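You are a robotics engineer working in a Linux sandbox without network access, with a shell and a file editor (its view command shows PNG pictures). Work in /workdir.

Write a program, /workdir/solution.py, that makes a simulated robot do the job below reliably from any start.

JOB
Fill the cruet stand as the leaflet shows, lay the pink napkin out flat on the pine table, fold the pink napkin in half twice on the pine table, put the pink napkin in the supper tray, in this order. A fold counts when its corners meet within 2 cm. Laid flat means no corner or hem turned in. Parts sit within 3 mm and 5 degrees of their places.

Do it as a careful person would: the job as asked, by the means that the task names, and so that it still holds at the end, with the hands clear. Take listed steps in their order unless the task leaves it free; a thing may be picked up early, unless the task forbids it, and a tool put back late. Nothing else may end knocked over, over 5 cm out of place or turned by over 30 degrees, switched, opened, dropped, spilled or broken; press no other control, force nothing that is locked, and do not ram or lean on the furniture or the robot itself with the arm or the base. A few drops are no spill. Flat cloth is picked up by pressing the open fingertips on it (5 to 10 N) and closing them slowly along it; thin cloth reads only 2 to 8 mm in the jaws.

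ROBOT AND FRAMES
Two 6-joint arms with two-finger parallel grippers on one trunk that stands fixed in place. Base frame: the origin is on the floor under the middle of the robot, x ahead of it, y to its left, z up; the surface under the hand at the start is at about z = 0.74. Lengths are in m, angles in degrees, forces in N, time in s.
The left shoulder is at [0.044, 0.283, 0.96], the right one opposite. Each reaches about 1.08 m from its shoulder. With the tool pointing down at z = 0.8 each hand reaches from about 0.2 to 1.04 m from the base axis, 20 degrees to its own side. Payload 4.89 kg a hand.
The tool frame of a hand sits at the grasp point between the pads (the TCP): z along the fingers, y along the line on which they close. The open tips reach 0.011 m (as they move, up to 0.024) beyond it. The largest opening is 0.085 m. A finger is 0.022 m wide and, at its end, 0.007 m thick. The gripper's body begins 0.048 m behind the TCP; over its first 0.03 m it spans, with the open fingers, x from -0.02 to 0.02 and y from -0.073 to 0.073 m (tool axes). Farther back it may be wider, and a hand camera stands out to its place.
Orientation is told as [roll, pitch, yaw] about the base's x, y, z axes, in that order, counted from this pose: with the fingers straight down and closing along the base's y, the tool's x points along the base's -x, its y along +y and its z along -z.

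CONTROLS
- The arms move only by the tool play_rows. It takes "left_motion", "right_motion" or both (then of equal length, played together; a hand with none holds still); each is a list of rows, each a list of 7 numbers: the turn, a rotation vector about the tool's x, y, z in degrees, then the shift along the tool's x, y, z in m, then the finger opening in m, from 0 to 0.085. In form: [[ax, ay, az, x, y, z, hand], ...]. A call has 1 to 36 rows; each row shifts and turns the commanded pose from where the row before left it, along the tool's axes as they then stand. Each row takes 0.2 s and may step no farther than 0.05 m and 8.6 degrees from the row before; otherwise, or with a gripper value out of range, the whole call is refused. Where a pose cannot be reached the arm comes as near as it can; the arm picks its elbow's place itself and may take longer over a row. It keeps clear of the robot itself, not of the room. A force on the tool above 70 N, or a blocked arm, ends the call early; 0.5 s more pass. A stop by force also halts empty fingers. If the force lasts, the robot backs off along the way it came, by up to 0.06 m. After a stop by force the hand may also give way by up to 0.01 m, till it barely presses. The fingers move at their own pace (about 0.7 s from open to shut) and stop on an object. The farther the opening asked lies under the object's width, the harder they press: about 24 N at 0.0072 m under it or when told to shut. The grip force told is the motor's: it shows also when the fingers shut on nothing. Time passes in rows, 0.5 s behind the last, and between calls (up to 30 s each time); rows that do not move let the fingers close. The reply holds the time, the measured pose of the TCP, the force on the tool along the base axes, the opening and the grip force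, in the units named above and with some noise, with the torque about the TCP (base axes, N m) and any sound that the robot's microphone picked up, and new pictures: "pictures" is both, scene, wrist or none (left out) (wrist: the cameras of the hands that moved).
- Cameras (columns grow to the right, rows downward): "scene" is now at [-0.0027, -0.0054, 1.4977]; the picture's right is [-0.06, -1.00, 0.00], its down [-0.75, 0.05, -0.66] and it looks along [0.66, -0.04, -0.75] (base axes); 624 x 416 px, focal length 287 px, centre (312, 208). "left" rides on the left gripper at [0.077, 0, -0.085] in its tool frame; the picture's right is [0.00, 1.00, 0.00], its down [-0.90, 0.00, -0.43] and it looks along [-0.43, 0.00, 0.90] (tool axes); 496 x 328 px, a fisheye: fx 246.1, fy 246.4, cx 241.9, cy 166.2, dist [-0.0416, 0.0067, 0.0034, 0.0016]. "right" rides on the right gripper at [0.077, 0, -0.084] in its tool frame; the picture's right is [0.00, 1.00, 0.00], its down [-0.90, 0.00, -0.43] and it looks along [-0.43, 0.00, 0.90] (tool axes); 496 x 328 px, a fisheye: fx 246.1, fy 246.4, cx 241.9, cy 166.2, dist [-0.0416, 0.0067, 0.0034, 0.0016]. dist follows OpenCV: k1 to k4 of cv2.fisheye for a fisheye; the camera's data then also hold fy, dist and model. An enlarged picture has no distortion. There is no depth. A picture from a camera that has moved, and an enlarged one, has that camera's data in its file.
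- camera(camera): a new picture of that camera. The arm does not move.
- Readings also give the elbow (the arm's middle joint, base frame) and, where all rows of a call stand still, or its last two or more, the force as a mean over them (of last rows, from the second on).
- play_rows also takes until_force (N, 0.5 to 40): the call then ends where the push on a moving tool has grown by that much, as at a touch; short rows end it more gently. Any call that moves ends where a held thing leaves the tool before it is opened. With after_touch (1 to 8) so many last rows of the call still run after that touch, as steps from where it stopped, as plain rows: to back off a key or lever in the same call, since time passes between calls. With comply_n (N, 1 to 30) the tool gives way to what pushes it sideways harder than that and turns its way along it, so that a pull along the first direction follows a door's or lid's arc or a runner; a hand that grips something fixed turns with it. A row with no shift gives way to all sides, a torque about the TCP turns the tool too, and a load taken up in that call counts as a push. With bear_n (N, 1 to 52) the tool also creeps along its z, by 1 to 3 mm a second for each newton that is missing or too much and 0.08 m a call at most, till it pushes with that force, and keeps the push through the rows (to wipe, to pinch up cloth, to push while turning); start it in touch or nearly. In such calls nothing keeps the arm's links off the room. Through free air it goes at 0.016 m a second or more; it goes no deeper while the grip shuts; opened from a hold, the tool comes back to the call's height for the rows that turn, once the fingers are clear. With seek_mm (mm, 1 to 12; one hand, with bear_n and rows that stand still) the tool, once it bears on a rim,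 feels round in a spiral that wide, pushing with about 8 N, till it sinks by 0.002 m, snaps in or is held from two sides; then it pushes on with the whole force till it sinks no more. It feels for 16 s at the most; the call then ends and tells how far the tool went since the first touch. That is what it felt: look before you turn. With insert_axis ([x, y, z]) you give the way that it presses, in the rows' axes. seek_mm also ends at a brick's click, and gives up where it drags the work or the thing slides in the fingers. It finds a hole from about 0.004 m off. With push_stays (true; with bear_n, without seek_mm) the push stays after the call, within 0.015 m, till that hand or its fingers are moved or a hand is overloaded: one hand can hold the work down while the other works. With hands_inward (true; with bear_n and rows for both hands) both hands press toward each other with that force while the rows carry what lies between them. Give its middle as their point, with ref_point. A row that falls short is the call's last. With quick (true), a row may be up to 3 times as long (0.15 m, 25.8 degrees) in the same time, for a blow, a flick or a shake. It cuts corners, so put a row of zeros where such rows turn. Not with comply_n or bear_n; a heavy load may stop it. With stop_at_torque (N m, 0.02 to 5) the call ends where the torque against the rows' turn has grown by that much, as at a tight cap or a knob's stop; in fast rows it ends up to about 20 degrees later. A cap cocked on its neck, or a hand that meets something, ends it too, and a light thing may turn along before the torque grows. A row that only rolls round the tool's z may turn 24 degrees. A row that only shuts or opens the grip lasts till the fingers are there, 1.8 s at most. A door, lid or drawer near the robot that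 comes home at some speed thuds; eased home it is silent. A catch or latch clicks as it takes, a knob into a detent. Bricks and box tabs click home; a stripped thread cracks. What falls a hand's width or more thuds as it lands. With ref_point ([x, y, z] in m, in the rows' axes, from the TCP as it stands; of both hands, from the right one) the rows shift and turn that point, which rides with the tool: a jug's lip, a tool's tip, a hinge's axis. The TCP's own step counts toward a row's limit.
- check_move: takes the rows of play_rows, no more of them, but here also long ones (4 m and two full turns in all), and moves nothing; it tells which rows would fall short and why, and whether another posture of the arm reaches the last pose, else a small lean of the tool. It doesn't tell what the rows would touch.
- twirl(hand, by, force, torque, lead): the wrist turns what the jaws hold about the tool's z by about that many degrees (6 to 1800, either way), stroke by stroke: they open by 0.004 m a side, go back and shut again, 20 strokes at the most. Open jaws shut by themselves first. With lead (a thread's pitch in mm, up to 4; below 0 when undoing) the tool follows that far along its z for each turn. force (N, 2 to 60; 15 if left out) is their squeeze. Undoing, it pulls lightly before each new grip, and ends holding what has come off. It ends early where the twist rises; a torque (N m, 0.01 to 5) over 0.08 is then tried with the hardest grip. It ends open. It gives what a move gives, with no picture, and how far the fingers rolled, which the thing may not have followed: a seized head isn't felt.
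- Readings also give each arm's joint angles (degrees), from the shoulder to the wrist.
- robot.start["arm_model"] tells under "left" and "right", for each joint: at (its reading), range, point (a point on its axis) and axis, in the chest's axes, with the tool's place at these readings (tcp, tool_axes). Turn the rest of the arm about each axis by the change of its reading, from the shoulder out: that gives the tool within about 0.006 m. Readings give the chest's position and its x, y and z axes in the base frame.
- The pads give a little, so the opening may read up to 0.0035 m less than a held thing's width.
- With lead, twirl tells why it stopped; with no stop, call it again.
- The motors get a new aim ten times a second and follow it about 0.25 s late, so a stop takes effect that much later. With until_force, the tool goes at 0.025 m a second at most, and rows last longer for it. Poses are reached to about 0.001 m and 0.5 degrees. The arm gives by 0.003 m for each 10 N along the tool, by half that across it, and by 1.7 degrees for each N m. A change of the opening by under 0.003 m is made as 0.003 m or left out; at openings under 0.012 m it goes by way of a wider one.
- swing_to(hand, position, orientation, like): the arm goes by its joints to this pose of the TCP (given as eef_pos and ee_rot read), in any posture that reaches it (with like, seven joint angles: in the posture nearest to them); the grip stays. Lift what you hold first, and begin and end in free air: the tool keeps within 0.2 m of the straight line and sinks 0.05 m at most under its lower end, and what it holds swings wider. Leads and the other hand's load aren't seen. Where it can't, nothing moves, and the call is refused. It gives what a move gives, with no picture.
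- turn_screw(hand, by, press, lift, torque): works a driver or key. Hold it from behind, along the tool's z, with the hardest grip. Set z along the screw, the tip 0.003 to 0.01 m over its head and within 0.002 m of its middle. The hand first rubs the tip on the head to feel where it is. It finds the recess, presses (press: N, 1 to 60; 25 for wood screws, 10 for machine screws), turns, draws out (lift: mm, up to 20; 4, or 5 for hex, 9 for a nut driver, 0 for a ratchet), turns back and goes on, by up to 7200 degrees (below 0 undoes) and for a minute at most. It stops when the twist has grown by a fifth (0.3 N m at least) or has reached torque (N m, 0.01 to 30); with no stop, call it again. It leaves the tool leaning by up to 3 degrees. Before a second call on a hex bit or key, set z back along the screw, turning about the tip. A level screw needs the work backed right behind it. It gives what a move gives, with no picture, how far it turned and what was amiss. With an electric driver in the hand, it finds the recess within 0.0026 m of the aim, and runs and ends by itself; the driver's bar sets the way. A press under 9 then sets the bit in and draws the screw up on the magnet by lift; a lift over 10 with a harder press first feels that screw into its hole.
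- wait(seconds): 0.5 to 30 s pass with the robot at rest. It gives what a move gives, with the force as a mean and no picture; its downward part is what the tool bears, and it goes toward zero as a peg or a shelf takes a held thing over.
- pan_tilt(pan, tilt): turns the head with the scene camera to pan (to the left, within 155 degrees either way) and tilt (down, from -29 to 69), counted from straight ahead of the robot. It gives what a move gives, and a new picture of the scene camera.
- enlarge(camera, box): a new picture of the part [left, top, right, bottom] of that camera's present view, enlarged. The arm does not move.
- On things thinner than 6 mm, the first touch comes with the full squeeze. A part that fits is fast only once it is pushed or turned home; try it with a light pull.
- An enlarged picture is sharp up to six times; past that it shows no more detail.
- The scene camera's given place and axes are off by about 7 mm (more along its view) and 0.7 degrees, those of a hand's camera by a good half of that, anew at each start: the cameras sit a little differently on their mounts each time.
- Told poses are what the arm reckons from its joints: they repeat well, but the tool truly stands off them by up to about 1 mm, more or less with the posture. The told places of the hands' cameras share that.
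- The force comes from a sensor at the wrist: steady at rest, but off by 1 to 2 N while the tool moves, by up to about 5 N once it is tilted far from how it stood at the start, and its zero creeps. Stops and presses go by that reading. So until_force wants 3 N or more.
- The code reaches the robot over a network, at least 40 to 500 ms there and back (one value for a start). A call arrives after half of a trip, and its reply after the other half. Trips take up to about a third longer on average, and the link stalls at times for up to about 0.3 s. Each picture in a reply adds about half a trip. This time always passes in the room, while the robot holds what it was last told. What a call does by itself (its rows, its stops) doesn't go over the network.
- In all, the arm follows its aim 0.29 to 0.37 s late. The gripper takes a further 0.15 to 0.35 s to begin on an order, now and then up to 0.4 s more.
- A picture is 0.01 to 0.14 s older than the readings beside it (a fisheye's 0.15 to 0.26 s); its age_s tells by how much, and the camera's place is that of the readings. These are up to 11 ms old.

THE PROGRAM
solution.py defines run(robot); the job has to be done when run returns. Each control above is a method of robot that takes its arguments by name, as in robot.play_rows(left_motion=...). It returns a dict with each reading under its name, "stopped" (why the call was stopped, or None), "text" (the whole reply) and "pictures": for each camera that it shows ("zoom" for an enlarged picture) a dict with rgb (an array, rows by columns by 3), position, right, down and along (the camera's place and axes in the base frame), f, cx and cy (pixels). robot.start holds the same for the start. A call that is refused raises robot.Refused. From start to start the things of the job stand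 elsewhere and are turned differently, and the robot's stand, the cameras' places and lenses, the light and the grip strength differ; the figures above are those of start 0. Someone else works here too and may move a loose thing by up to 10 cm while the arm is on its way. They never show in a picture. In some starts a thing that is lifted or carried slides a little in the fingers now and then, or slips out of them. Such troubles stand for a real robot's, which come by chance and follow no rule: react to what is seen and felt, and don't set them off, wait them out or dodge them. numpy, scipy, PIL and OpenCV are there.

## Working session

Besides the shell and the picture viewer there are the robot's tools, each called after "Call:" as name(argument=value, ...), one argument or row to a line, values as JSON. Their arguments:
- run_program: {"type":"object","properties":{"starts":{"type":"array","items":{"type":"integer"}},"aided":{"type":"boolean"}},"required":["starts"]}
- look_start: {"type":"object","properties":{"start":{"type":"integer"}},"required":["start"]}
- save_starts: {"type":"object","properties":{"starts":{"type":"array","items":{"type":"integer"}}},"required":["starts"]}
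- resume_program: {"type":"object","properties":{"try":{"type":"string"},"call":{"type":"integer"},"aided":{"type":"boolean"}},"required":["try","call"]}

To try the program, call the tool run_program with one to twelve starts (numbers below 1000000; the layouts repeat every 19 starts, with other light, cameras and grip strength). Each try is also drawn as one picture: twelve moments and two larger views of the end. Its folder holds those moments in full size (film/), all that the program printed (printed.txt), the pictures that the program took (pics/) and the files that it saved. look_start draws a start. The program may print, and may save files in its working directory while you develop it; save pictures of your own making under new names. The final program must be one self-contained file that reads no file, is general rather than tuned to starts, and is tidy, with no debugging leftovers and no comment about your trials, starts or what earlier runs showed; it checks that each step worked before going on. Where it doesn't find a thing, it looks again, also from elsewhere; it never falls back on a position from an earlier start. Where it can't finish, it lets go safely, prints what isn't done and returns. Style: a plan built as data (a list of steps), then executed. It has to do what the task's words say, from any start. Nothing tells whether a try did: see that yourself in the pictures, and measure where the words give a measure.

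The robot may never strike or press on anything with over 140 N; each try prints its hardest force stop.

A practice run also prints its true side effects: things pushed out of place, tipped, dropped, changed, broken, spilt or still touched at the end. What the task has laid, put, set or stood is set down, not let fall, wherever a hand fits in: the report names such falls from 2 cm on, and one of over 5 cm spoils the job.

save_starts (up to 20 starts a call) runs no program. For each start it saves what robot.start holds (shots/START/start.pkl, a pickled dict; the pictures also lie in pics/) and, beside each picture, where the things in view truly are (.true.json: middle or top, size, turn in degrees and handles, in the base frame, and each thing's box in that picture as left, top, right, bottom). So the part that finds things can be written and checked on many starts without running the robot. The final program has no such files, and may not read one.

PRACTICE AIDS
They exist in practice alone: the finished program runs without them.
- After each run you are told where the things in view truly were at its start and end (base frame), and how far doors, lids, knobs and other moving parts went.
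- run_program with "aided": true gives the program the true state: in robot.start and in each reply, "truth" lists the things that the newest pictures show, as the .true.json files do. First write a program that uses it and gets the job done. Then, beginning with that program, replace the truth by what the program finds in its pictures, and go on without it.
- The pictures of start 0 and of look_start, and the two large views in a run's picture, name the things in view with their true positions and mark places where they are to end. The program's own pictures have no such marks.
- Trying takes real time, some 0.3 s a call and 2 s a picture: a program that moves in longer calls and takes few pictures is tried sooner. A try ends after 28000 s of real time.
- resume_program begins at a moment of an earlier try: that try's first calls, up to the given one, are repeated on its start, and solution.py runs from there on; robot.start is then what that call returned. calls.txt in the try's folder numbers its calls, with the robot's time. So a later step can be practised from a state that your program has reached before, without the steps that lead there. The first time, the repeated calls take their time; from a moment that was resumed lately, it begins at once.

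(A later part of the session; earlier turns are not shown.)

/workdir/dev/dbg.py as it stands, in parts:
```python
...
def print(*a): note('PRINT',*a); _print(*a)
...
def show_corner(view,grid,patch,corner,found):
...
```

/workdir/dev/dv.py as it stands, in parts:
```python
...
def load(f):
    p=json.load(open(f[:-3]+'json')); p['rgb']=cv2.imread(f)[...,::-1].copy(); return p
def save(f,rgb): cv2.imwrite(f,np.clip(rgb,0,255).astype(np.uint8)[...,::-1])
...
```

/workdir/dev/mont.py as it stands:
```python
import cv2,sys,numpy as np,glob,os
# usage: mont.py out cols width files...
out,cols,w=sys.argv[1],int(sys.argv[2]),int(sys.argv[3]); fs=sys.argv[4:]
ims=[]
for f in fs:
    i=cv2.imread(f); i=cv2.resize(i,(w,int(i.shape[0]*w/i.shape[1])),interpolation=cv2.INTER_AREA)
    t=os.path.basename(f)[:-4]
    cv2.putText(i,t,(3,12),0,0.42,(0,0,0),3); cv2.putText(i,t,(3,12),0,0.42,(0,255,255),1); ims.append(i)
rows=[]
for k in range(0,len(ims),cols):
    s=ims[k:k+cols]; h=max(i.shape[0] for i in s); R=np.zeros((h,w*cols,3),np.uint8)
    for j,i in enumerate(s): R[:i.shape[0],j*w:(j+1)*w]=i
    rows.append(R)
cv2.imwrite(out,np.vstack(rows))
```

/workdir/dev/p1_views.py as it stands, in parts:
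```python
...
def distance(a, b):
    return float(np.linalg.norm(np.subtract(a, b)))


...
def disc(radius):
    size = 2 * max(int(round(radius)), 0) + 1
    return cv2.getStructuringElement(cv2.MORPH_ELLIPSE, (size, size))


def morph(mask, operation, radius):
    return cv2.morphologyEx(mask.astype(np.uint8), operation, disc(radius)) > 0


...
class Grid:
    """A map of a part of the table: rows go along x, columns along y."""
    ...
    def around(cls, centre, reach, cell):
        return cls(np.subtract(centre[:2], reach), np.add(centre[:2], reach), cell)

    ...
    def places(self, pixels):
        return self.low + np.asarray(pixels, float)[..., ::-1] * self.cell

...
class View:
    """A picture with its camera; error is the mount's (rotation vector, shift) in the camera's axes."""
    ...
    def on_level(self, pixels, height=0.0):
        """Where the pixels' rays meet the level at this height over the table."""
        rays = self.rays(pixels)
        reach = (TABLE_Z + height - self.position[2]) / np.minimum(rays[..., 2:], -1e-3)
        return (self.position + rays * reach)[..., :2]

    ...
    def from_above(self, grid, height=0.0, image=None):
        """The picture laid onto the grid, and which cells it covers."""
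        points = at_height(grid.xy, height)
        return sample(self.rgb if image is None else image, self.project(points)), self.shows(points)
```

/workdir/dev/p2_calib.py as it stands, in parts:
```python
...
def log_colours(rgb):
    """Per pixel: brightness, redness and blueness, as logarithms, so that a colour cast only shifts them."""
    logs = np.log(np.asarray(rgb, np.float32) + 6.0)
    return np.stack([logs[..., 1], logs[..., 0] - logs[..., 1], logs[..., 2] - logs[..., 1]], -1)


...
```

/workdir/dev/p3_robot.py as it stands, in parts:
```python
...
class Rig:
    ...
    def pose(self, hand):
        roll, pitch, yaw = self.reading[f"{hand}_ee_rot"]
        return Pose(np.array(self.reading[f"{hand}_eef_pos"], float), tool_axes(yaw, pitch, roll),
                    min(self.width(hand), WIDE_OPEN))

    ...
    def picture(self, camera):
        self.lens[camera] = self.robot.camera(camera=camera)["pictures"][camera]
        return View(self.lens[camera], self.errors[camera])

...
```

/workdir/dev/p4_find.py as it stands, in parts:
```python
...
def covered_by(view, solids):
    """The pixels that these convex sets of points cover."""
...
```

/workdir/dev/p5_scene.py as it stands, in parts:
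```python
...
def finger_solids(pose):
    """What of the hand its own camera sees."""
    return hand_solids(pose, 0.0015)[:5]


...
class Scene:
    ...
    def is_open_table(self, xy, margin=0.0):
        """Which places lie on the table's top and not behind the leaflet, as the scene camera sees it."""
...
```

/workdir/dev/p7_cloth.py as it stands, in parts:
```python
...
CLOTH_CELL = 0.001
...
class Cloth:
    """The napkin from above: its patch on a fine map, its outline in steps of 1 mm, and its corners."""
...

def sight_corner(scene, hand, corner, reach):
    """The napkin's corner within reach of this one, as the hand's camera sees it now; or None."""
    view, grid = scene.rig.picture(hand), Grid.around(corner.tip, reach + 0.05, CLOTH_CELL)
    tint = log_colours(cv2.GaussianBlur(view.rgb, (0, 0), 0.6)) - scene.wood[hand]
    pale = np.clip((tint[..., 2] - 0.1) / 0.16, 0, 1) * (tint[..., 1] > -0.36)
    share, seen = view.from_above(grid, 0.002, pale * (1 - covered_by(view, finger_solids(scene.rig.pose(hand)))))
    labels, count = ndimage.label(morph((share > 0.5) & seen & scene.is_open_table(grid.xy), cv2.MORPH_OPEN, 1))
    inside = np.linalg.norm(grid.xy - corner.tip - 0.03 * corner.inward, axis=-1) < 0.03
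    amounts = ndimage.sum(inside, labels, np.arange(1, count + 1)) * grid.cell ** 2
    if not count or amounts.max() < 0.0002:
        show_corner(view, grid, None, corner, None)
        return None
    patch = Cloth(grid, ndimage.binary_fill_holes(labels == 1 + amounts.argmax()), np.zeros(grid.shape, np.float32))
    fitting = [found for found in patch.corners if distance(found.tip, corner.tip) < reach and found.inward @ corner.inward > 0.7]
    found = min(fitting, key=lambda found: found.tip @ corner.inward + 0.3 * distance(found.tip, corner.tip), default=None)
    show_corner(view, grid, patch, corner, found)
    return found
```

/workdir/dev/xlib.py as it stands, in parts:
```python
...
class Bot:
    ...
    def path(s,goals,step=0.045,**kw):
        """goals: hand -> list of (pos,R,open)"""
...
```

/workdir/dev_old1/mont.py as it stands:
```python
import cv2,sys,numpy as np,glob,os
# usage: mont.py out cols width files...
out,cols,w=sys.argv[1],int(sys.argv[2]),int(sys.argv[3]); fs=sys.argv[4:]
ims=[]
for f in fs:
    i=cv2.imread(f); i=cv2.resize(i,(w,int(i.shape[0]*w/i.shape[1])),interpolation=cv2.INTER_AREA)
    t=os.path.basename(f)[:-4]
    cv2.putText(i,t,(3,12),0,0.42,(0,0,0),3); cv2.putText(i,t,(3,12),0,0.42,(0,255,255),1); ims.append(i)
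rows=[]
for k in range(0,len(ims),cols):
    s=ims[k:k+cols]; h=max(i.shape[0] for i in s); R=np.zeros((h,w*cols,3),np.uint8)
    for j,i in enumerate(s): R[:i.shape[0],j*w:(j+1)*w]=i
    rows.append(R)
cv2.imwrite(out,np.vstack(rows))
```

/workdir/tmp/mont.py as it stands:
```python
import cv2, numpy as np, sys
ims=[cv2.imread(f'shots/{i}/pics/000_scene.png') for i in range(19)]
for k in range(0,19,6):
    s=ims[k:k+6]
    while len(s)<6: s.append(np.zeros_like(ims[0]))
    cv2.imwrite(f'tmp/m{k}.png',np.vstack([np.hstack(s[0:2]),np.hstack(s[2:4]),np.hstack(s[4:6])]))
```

```bash
cd /workdir && ls runs/039_start2 runs/039_start2/pics | head -80; ls runs/039_*/k*corner* | wc -l; python3 dev/mont.py tmp/m.png 8 200 $(ls runs/039_*/k*corner* | head -48)
```

```text
runs/039_start2:
calls.txt
film
film.png
k030_cloth.jpg
k033_corner.jpg
k038_cloth.jpg
k041_corner.jpg
k046_cloth.jpg
k049_corner.jpg
log.txt
moves.txt
pics
printed.txt
solution.py
state.pkl
truth.json

runs/039_start2/pics:
000_left.json
000_left.png
000_right.json
000_right.png
000_scene.json
000_scene.png
004_scene.json
004_scene.png
008_left.json
008_left.png
009_right.json
009_right.png
013_left.json
013_left.png
014_right.json
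014_right.png
018_left.json
018_left.png
019_right.json
019_right.png
023_left.json
023_left.png
024_right.json
024_right.png
028_zoom.json
028_zoom.png
029_zoom.json
029_zoom.png
030_zoom.json
030_zoom.png
031_zoom.json
031_zoom.png
033_zoom.json
033_zoom.png
034_zoom.json
034_zoom.png
038_zoom.json
038_zoom.png
042_left.json
042_left.png
048_zoom.json
048_zoom.png
052_left.json
052_left.png
058_zoom.json
058_zoom.png
062_left.json
062_left.png
36
```

View /workdir/tmp/m.png

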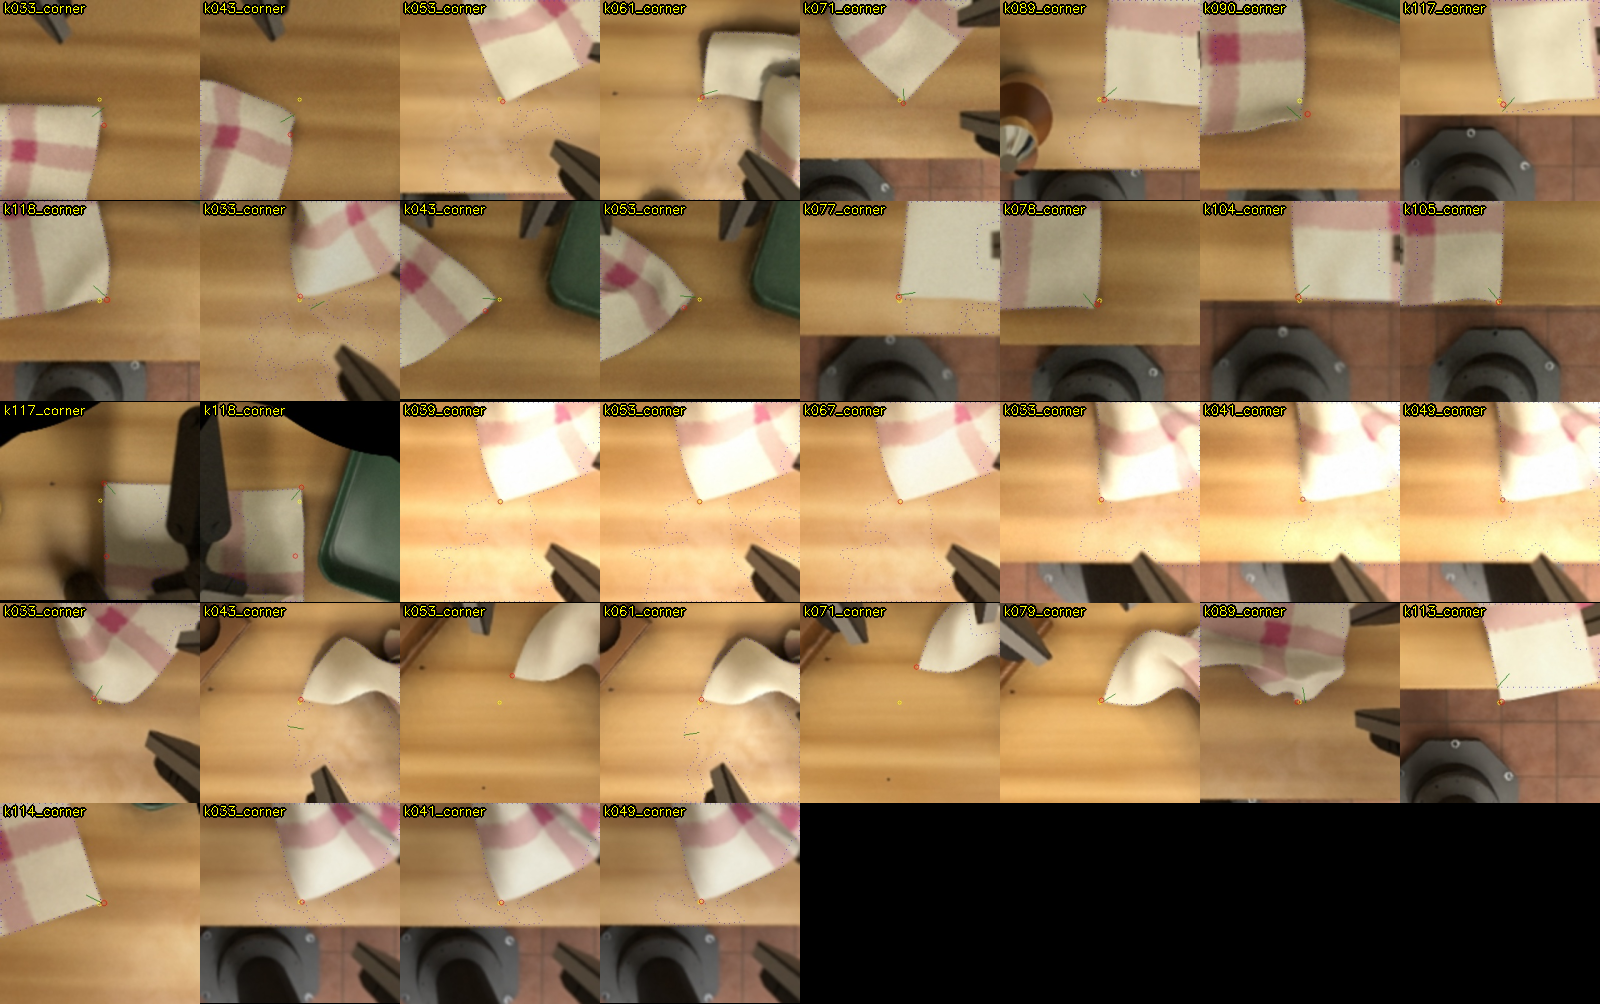

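```bash
cd /workdir && cat dev/dv.py; cat > dev/e7.py <<'E'
import sys,glob,json,pickle,re; sys.path.insert(0,'dev')
from dv import *
rows=[]
for d in sorted(glob.glob('runs/039_*')):
    st=pickle.load(open(d+'/state.pkl','rb'))
    fs=[f for f in sorted(glob.glob(d+'/pics/*_left.png')+glob.glob(d+'/pics/*_right.png')) if int(f.split('/')[-1][:3])>30]
    print(d,[f.split('/')[-1] for f in fs], st['wood'])
E
python3 dev/e7.py; grep -h "corner seen" runs/039_start2/log.txt | head -3; cat runs/039_start2/pics/042_left.json | head -c 900
```

```text
import sys,glob,json,time,os,pickle
for f in sorted(glob.glob('/workdir/dev/p[0-9]_*.py')): exec(compile(open(f).read(),f,'exec'))
np.set_printoptions(precision=4,suppress=True,linewidth=160)
def load(f):
    p=json.load(open(f[:-3]+'json')); p['rgb']=cv2.imread(f)[...,::-1].copy(); return p
def save(f,rgb): cv2.imwrite(f,np.clip(rgb,0,255).astype(np.uint8)[...,::-1])
def things(f):
    t=json.load(open(f)); t=t['things'] if isinstance(t,dict) else t
    d={}
    for x in t: d.setdefault(x['name'],{}).update(x)
    return d
def note(*a): print(*a)
def keep(name,rgb): save(f'/workdir/tmp/{name}.png',rgb)
def draw_cloth(view,c,extra=()):
    im=np.ascontiguousarray(view.from_above(c.grid,0.002)[0]); px=lambda p:tuple(np.round(c.grid.pixels(p)).astype(int))
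    for p in c.outline[::4]: cv2.circle(im,px(p),0,(0,0,255),-1)
    for k in c.corners: cv2.line(im,px(k.tip),px(k.tip+0.02*k.inward),(0,120,0),1)
    for p in extra: cv2.circle(im,px(np.array(p)),3,(255,0,0),1)
    im=np.ascontiguousarray(im[::-1,::-1]); H,W=im.shape[:2]
    for k in c.corners: x,y=px(k.tip-0.012*k.inward); cv2.putText(im,f'{k.merit:.2f}',(W-x-15,H-y+4),0,0.45,(0,0,0),1,cv2.LINE_AA)
    return im
runs/039_start11 ['038_right.png', '051_right.png', '064_left.png', '074_left.png', '087_right.png', '109_left.png', '110_right.png', '141_left.png', '142_right.png'] {'left': array([ 4.8978,  0.2697, -0.539 ], dtype=float32), 'right': array([ 4.9273,  0.2636, -0.5245], dtype=float32)}
runs/039_start14 ['042_left.png', '055_right.png', '068_right.png', '099_left.png', '100_right.png', '130_left.png', '131_right.png', '145_left.png', '146_right.png'] {'left': array([ 4.8203,  0.2618, -0.539 ], dtype=float32), 'right': array([ 4.9345,  0.2475, -0.5337], dtype=float32)}
runs/039_start18 ['048_left.png', '066_left.png', '084_left.png'] {'left': array([ 5.0752,  0.294 , -0.5284], dtype=float32), 'right': array([ 5.193 ,  0.2628, -0.4949], dtype=float32)}
runs/039_start2 ['042_left.png', '052_left.png', '062_left.png'] {'left': array([ 5.1299,  0.2862, -0.5068], dtype=float32), 'right': array([ 4.9345,  0.2895, -0.4864], dtype=float32)}
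runs/039_start3 ['039_right.png', '052_left.png', '065_left.png', '075_left.png', '087_left.png', '097_left.png', '109_right.png', '136_left.png', '137_right.png'] {'left': array([ 4.9904,  0.274 , -0.5325], dtype=float32), 'right': array([ 4.9836,  0.2737, -0.5087], dtype=float32)}
runs/039_start6 ['040_left.png', '049_left.png', '059_left.png'] {'left': array([ 4.7622,  0.2611, -0.47  ], dtype=float32), 'right': array([ 4.9416,  0.2624, -0.4672], dtype=float32)}
[33 112s sim61]   corner seen-expected None true-expected [[2, -2, 1]]
[41 127s sim76]   corner seen-expected None true-expected [[2, -2, 1]]
[49 143s sim90]   corner seen-expected None true-expected [[2, -2, 1]]
{"position": [0.47, 0.1915, 0.9437], "right": [0.7445, -0.6677, 0.0038], "down": [-0.6047, -0.6718, 0.4279], "along": [-0.2831, -0.3209, -0.9038], "f": 246.1, "cx": 241.9, "cy": 166.2, "fy": 246.4, "dist": [-0.0416, 0.0067, 0.0034, 0.0016], "model": "fisheye", "age_s": 0.212}
```

```bash
cd /workdir && cat > dev/e7.py <<'E'
import sys,glob,json,pickle,re; sys.path.insert(0,'dev')
from dv import *
ims=[]
for d in sorted(glob.glob('runs/039_*')):
    st=pickle.load(open(d+'/state.pkl','rb'))
    fs=[f for f in sorted(glob.glob(d+'/pics/*_left.png')+glob.glob(d+'/pics/*_right.png')) if int(f.split('/')[-1][:3])>30]
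    for f in fs[:4:2] if d[-2:] in('11','14','t3') else fs[:1]:
        hand=f.split('_')[-1][:-4]; v=View(load(f),st['errors'][hand])
        t=log_colours(cv2.GaussianBlur(v.rgb,(0,0),0.6))-st['wood'][hand]
        b=cv2.applyColorMap(np.clip((t[...,2]+0.1)/0.7*255,0,255).astype(np.uint8),cv2.COLORMAP_TURBO)[...,::-1]
        ims.append(np.vstack([v.rgb,b]))
save('tmp/m.png',cv2.resize(np.vstack([np.hstack(ims[:5]),np.hstack(ims[5:9]+[ims[0]*0])]),None,fx=0.7,fy=0.7))
E
python3 dev/e7.py
```

```text
(no output)
```

View /workdir/tmp/m.png

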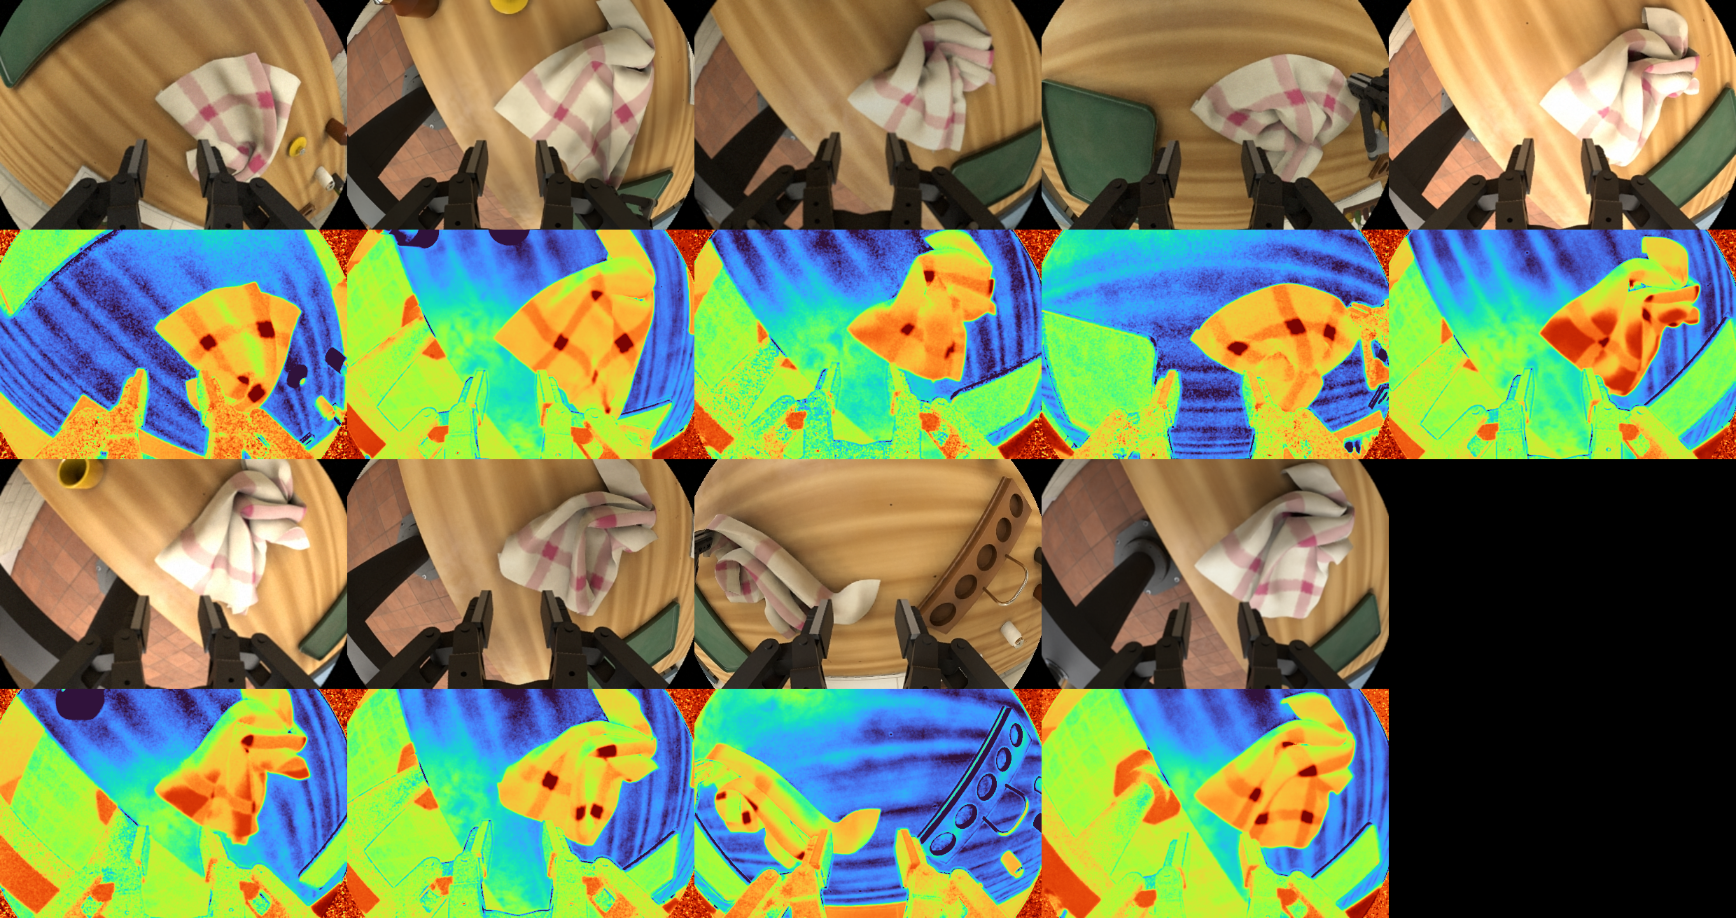

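```bash
cd /workdir && python3 - <<'E'
s=open('dev/p7_cloth.py').read()
old=s[s.index('def sight_corner'):]
new='''def cloth_in_close_view(view, wood, grid):
    """The cells that are bluer than the wood round them, which glare makes paler in places."""
    tint, seen = view.from_above(grid, 0.002, log_colours(cv2.GaussianBlur(view.rgb, (0, 0), 0.6)) - wood)
    blue = cv2.GaussianBlur(tint[..., 2], (0, 0), 1.5)
    low = np.clip(cv2.erode(blue, disc(9)), 0.0, 0.2)
    high = np.clip(cv2.dilate(blue, disc(9)), low + 0.18, 0.45)
    return seen & (tint[..., 2] > np.maximum((low + high) / 2, 0.17)) & (tint[..., 1] > -0.36)


def sight_corner(scene, hand, corner, reach):
    """The napkin's corner within reach of this one, as the hand's camera sees it now; or None."""
    view, grid = scene.rig.picture(hand), Grid.around(corner.tip, reach + 0.05, CLOTH_CELL)
    hidden, _ = view.from_above(grid, 0.002, covered_by(view, finger_solids(scene.rig.pose(hand))))
    pale = cloth_in_close_view(view, scene.wood[hand], grid) & (hidden < 0.5) & scene.is_open_table(grid.xy)
    labels, count = ndimage.label(morph(pale, cv2.MORPH_OPEN, 1))
    inside = np.linalg.norm(grid.xy - corner.tip - 0.03 * corner.inward, axis=-1) < 0.03
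    amounts = ndimage.sum(inside, labels, np.arange(1, count + 1)) * grid.cell ** 2
    if not count or amounts.max() < 0.0002:
        show_corner(view, grid, None, corner, None)
        return None
    patch = Cloth(grid, ndimage.binary_fill_holes(labels == 1 + amounts.argmax()), np.zeros(grid.shape, np.float32))
    fitting = [found for found in patch.corners if distance(found.tip, corner.tip) < reach and found.inward @ corner.inward > 0.7]
    found = min(fitting, key=lambda found: found.tip @ corner.inward + 0.3 * distance(found.tip, corner.tip), default=None)
    show_corner(view, grid, patch, corner, found)
    return found
'''
open('dev/p7_cloth.py','w').write(s.replace(old,new))
E
cat > dev/e7.py <<'E'
import sys,glob,json,pickle,re; sys.path.insert(0,'dev')
from dv import *
ims=[]
for d in sorted(glob.glob('runs/039_*')):
    st=pickle.load(open(d+'/state.pkl','rb'))
    fs=[f for f in sorted(glob.glob(d+'/pics/*_left.png')+glob.glob(d+'/pics/*_right.png')) if int(f.split('/')[-1][:3])>30]
    for f in fs if d[-2:] in('11','14','t3') else fs[:1]:
        hand=f.split('_')[-1][:-4]; v=View(load(f),st['errors'][hand])
        g=Grid.around(v.on_level(v.centre+[0,20]),0.11,0.001)
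        m=morph(cloth_in_close_view(v,st['wood'][hand],g),cv2.MORPH_OPEN,1)
        im=v.from_above(g,0.002)[0]; im[m&~morph(m,cv2.MORPH_ERODE,1)]=(0,0,255)
        ims.append(im[:220,:220][::-1,::-1])
ims+=[ims[0]*0]*(-len(ims)%8)
save('tmp/m.png',np.vstack([np.hstack(ims[i:i+8]) for i in range(0,len(ims),8)]))
E
python3 dev/e7.py
```

```text
(no output)
```

View /workdir/tmp/m.png

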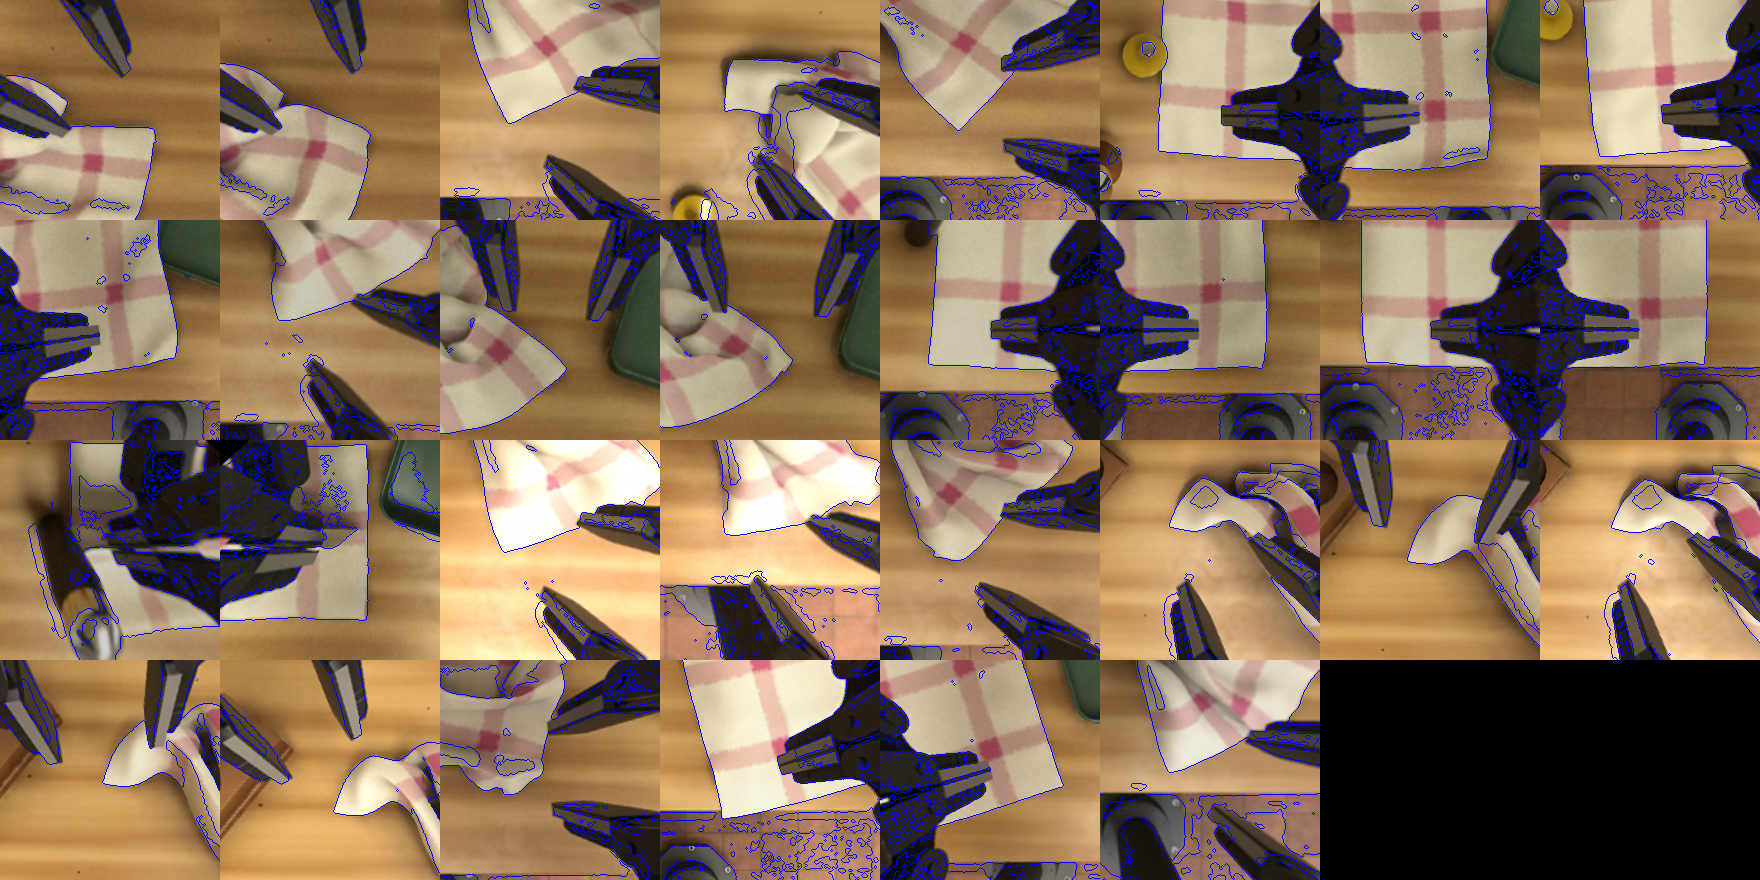

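```bash
cd /workdir && ls runs | awk -F_ '{a[$1]=a[$1]" "substr($2,6)} END{for(k in a) print k,a[k]}' | sort | tr '\n' ';'; echo; cat dev/e5.py | head -30; cat dev/lay.py
```

```text
002  0;003  0;004  0 1 10 11 2 3 4 5 6 7 8 9;005  12 14 17 18 2 3;006  1 10 16 6 7 8;007  0 1 6;008  101 25 44 6 63 82;009  11 14 18 2 4 6;010  11;011  11;012  11;013  11;014  11;015  2 21 40 59 78 97;016  2 21 40 59 78 97;017  21;018  21;019  21;020  21;021  21;022  21;023  21;024  21;025  21;026  21;027  21;028  21;029  21;030  21;031  21;032  21;033  21;034  21;035  21;036  21;037  21;038  21;039  11 14 18 2 3 6;
exec(open('/workdir/dev/dv.py').read())
for r in sorted(glob.glob('/workdir/runs/007_*'))+sorted(glob.glob('/workdir/runs/015_*'))+sorted(glob.glob('/workdir/runs/009_*'))+sorted(glob.glob('/workdir/runs/006_*')):
    if not os.path.exists(r+'/state.pkl'): continue
    st=pickle.load(open(r+'/state.pkl','rb')); table=Frame(*st['table']); n=int(r.split('start')[-1])%19
    T=things(f'/workdir/shots/{n}/pics/000_scene.true.json')['pine table']; xe=T['top'][0]-0.35
    fs=[f for f in sorted(glob.glob(r+'/pics/*.png')) if ('left' in f or 'right' in f) and not os.path.basename(f).startswith('000')][:8]
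    t0=time.time(); t=fit_table([View(load(f),st['errors']['left' if 'left' in f else 'right']) for f in fs],table)
    print(r[-11:],f'{(table.centre[0]-0.35-xe)*1000:.0f} {table.yaw:.1f}',t and f'{(t.to_base([-0.35,0])[0]-xe)*1000:.1f} {t.yaw:.2f} y {(t.centre[1]-T["top"][1])*1000:.0f}',round(time.time()-t0,1))
exec(open('/workdir/dev/dv.py').read())
def layout(i):
    d={}
    t=json.load(open(f'/workdir/shots/{i}/pics/000_scene.true.json')); t=t['things'] if isinstance(t,dict) else t
    for x in t: d.setdefault(x['name'],{}).update(x)
    return d
if __name__=='__main__':
    ims=[]
    for i in range(19):
        d=layout(i); S=330; im=np.full((260,400,3),255,np.uint8)
        px=lambda p:(int(200-p[1]*S),int(255-(p[0]-0.32)*S))
        def poly(c,col,t=1): cv2.polylines(im,[np.array([px(p) for p in c],np.int32)],True,col,t,cv2.LINE_AA)
        T=d['pine table']; poly(Frame(np.array(T['top'][:2]),0).corners(TABLE_HALF),(150,100,0))
        xe=T['top'][0]-0.34
        if 'cruet stand' in d: s=d['cruet stand']; poly(Frame(np.array(s['centre'][:2]),s['yaw']).corners(STAND_HALF),(90,40,0),2)
        if 'supper tray' in d: s=d['supper tray']; poly(Frame(np.array(s.get('centre',s.get('top'))[:2]),s['yaw']).corners(np.array(s['size'][:2])/2),(0,100,0),2)
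        n=d.get('pink napkin')
        if n:
            poly(n['corners'],(255,0,150))
        for k in PARTS:
            if k in d: cv2.circle(im,px(d[k]['centre']),5,(150,150,150),1)
        cv2.line(im,px((0.33,0)),px((0.36,0)),(0,0,0))
        poly(Frame(np.array([xe+0.16,0.0]),0).corners((0.15,0.15)),(0,0,255))
        cv2.putText(im,f'{i} xe={xe:.2f}',(5,15),0,0.5,(0,0,0),1,cv2.LINE_AA); ims.append(im)
    ims.append(ims[0]*0+255)
    save('/workdir/tmp/lay.png',np.vstack([np.hstack(ims[r*4:r*4+4]) for r in range(5)]))
```

```bash
cd /workdir && for s in 11 3; do grep -v "corner seen\|held\|cwd" runs/039_start$s/log.txt | cut -c1-230 | sed 's/Corner(tip=array//g; s/inward=array//g; s/merit=//g' | head -24; done; python3 dev/mont.py tmp/m.png 5 330 runs/039_start11/k*cloth* runs/039_start3/k*cloth* runs/039_start14/k*cloth* runs/039_start{2,6,18}/k030*cloth* runs/039_start18/k036*cloth*
```

```text
[27 98s sim28] bed Frame(centre=array([ 0.4515, -0.04  ]), yaw=np.float64(0.03302283991106938)) 0.002813
[27 98s sim28] STEP spread_napkin
[30 103s sim49] CLOTH area 0.3337 open 0.29 top 0.8 [[676, 105, 1], [752, 14, 1], [700, -103, 1], [538, 28, 1]] gaps [119, 209, 158, 128, 214, 208]
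[30 103s sim49]   flat? [0.1568 0.1692 0.1131 0.2134] 0.05681 [0.78, 0.0, 0.0, 0.0] 1.128
[30 103s sim49]   pair ([0.5368, 0.0308]), ([ 0.9043, -0.4268]), 0.7780679967773846) ([ 0.7208, -0.0994]), ([-0.7033,  0.7109]), 0.8631556902390811) 1.746
[38 133s sim62]   pinch right 0.036 0
[48 185s sim81]   pinch right 0.046 0.0021
[50 197s sim84] CLOTH area 0.439 open 0.42 top 0.796 [[695, 99, 1], [751, -3, 1], [636, -170, 24], [526, 13, 5]] gaps [116, 276, 190, 204, 226, 214]
[53 213s sim88] TROUBLE the napkin's corner is not where it was
[55 218s sim92] STEP spread_napkin
[58 225s sim96] CLOTH area 0.5055 open 0.44 top 0.796 [[695, 99, 1], [751, -3, 1], [633, -193, 1], [526, 13, 5]] gaps [116, 299, 190, 224, 226, 232]
[58 225s sim96]   flat? [0.2472 0.1841 0.1588 0.238 ] 0.03515 [0.64, 0.2, 0.0, 0.07] 1.062
[58 225s sim96]   pair ([0.6932, 0.1013]), ([ 0.8386, -0.5447]), 0.6503268823025925) ([0.5276, 0.0157]), ([ 0.9304, -0.3665]), 0.638290177987559) 1.675
[66 256s sim112]   pinch left 0.036 0.0021
[68 266s sim114] CLOTH area 0.5885 open 0.57 top 0.786 [[644, 213, 29], [751, 82, 1], [685, -139, 1], [497, 28, 5]] gaps [171, 355, 238, 231, 260, 251]
[76 312s sim130]   pinch right 0.036 0.0021
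[78 341s sim137]   stop stopped in row 12 (left hand): the force on the tool changed by as much as was asked; the commanded pose now lies on the row's line, as far along as the tool got []
[78 341s sim137]   taut 0.2537
[81 372s sim143]   lean 20
[86 387s sim152] CLOTH area 0.9291 open 0.83 top 0.776 [[751, 86, 36], [500, 114, 1], [504, -199, 16], [728, -174, 2]] gaps [255, 378, 263, 313, 367, 226]
[86 387s sim152]   flat? [0.3107 0.2554 0.2682 0.2975] 0.02764 [0.91, 0.54, 0.56, 0.55] 1.045
[86 387s sim152]   pair ([0.5004, 0.1173]), ([ 0.6944, -0.7196]), 0.9132379509677313) ([ 0.5134, -0.1931]), ([0.6299, 0.7767]), 0.5359736877565826) 1.831
[95 411s sim162]   TRUE slid [[736, 82, 21], [431, 112, -6], [422, -196, -21], [645, -190, 2]] gaps [308, 421, 287, 308, 370, 224] top 0.77
[100 433s sim172]   TRUE scooped [[729, 78, 21], [437, 98, 27], [444, -195, 18], [630, -194, 2]] gaps [293, 395, 290, 293, 351, 187] top 0.769
[27 95s sim28] bed Frame(centre=array([ 0.451 , -0.0401]), yaw=np.float64(0.13420911709465255)) 0.02299
[27 95s sim28] STEP spread_napkin
[30 101s sim50] CLOTH area 0.3242 open 0.27 top 0.806 [[689, 90, 1], [753, -3, 1], [625, -128, 1], [542, -3, 1]] gaps [113, 227, 174, 179, 211, 150]
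[30 101s sim50]   flat? [0.1741 0.1795 0.1543 0.1781] 0.04023 [0.72, 0.55, 0.58, 0.62] 0.9919
[30 101s sim50]   pair ([0.6864, 0.0925]), ([ 0.7647, -0.6444]), 0.6232546139514986) ([ 0.5389, -0.0073]), ([ 0.9541, -0.2995]), 0.7206606944436675) 1.675
[38 166s sim73]   pinch right 0.036 0.0016
[40 178s sim76] CLOTH area 0.1949 open 0.27 top 0.8 [[690, 98, 1], [753, -5, 1], [663, -165, 1], [567, -123, 13]] gaps [121, 264, 253, 184, 221, 105]
[48 235s sim94]   pinch left 0.036 0
[53 252s sim100] TROUBLE the napkin's corner is not where it was
[55 258s sim103] STEP spread_napkin
[58 263s sim108] CLOTH area 0.3145 open 0.28 top 0.8 [[690, 98, 1], [753, -5, 1], [663, -165, 1], [539, -114, 1]] gaps [121, 264, 260, 184, 240, 134]
[58 263s sim108]   flat? [0.2613 0.1634 0.1539 0.1619] 0.06855 [0.54, 0.48, 0.64, 0.17] 0.8261
[58 263s sim108]   pair ([0.6878, 0.0996]), ([ 0.5533, -0.833 ]), 0.5353144813177113) ([ 0.5385, -0.1148]), ([0.9802, 0.198 ]), 0.4821745384999672) 1.378
[66 280s sim126]   pinch left 0.036 0
[71 287s sim132] TROUBLE the napkin's corner is not where it was
[73 290s sim135] STEP spread_napkin
[76 295s sim139] CLOTH area 0.3145 open 0.28 top 0.8 [[690, 98, 1], [753, -5, 1], [663, -165, 1], [539, -114, 1]] gaps [121, 264, 260, 184, 240, 134]
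[76 295s sim139]   flat? [0.2614 0.1627 0.1545 0.1617] 0.06858 [0.52, 0.47, 0.61, 0.17] 0.8263
[76 295s sim139]   pair ([0.6883, 0.0996]), ([ 0.5403, -0.8414]), 0.5214491546754061) ([ 0.5388, -0.1148]), ([0.9776, 0.2106]), 0.46539548093057115) 1.346
[84 343s sim158]   pinch left 0.036 0.0013
[86 353s sim160] CLOTH area 0.4205 open 0.4 top 0.795 [[583, 122, 22], [748, 27, 1], [663, -165, 1], [531, -101, 1]] gaps [192, 299, 230, 210, 252, 147]
[94 401s sim175]   pinch right 0.036 0.0019
[96 422s sim181]   stop stopped in row 11 (right hand): the force on the tool changed by as much as was asked; the commanded pose now lies on the row's line, as far along as the tool got []
[96 422s sim181]   taut 0.2418
```

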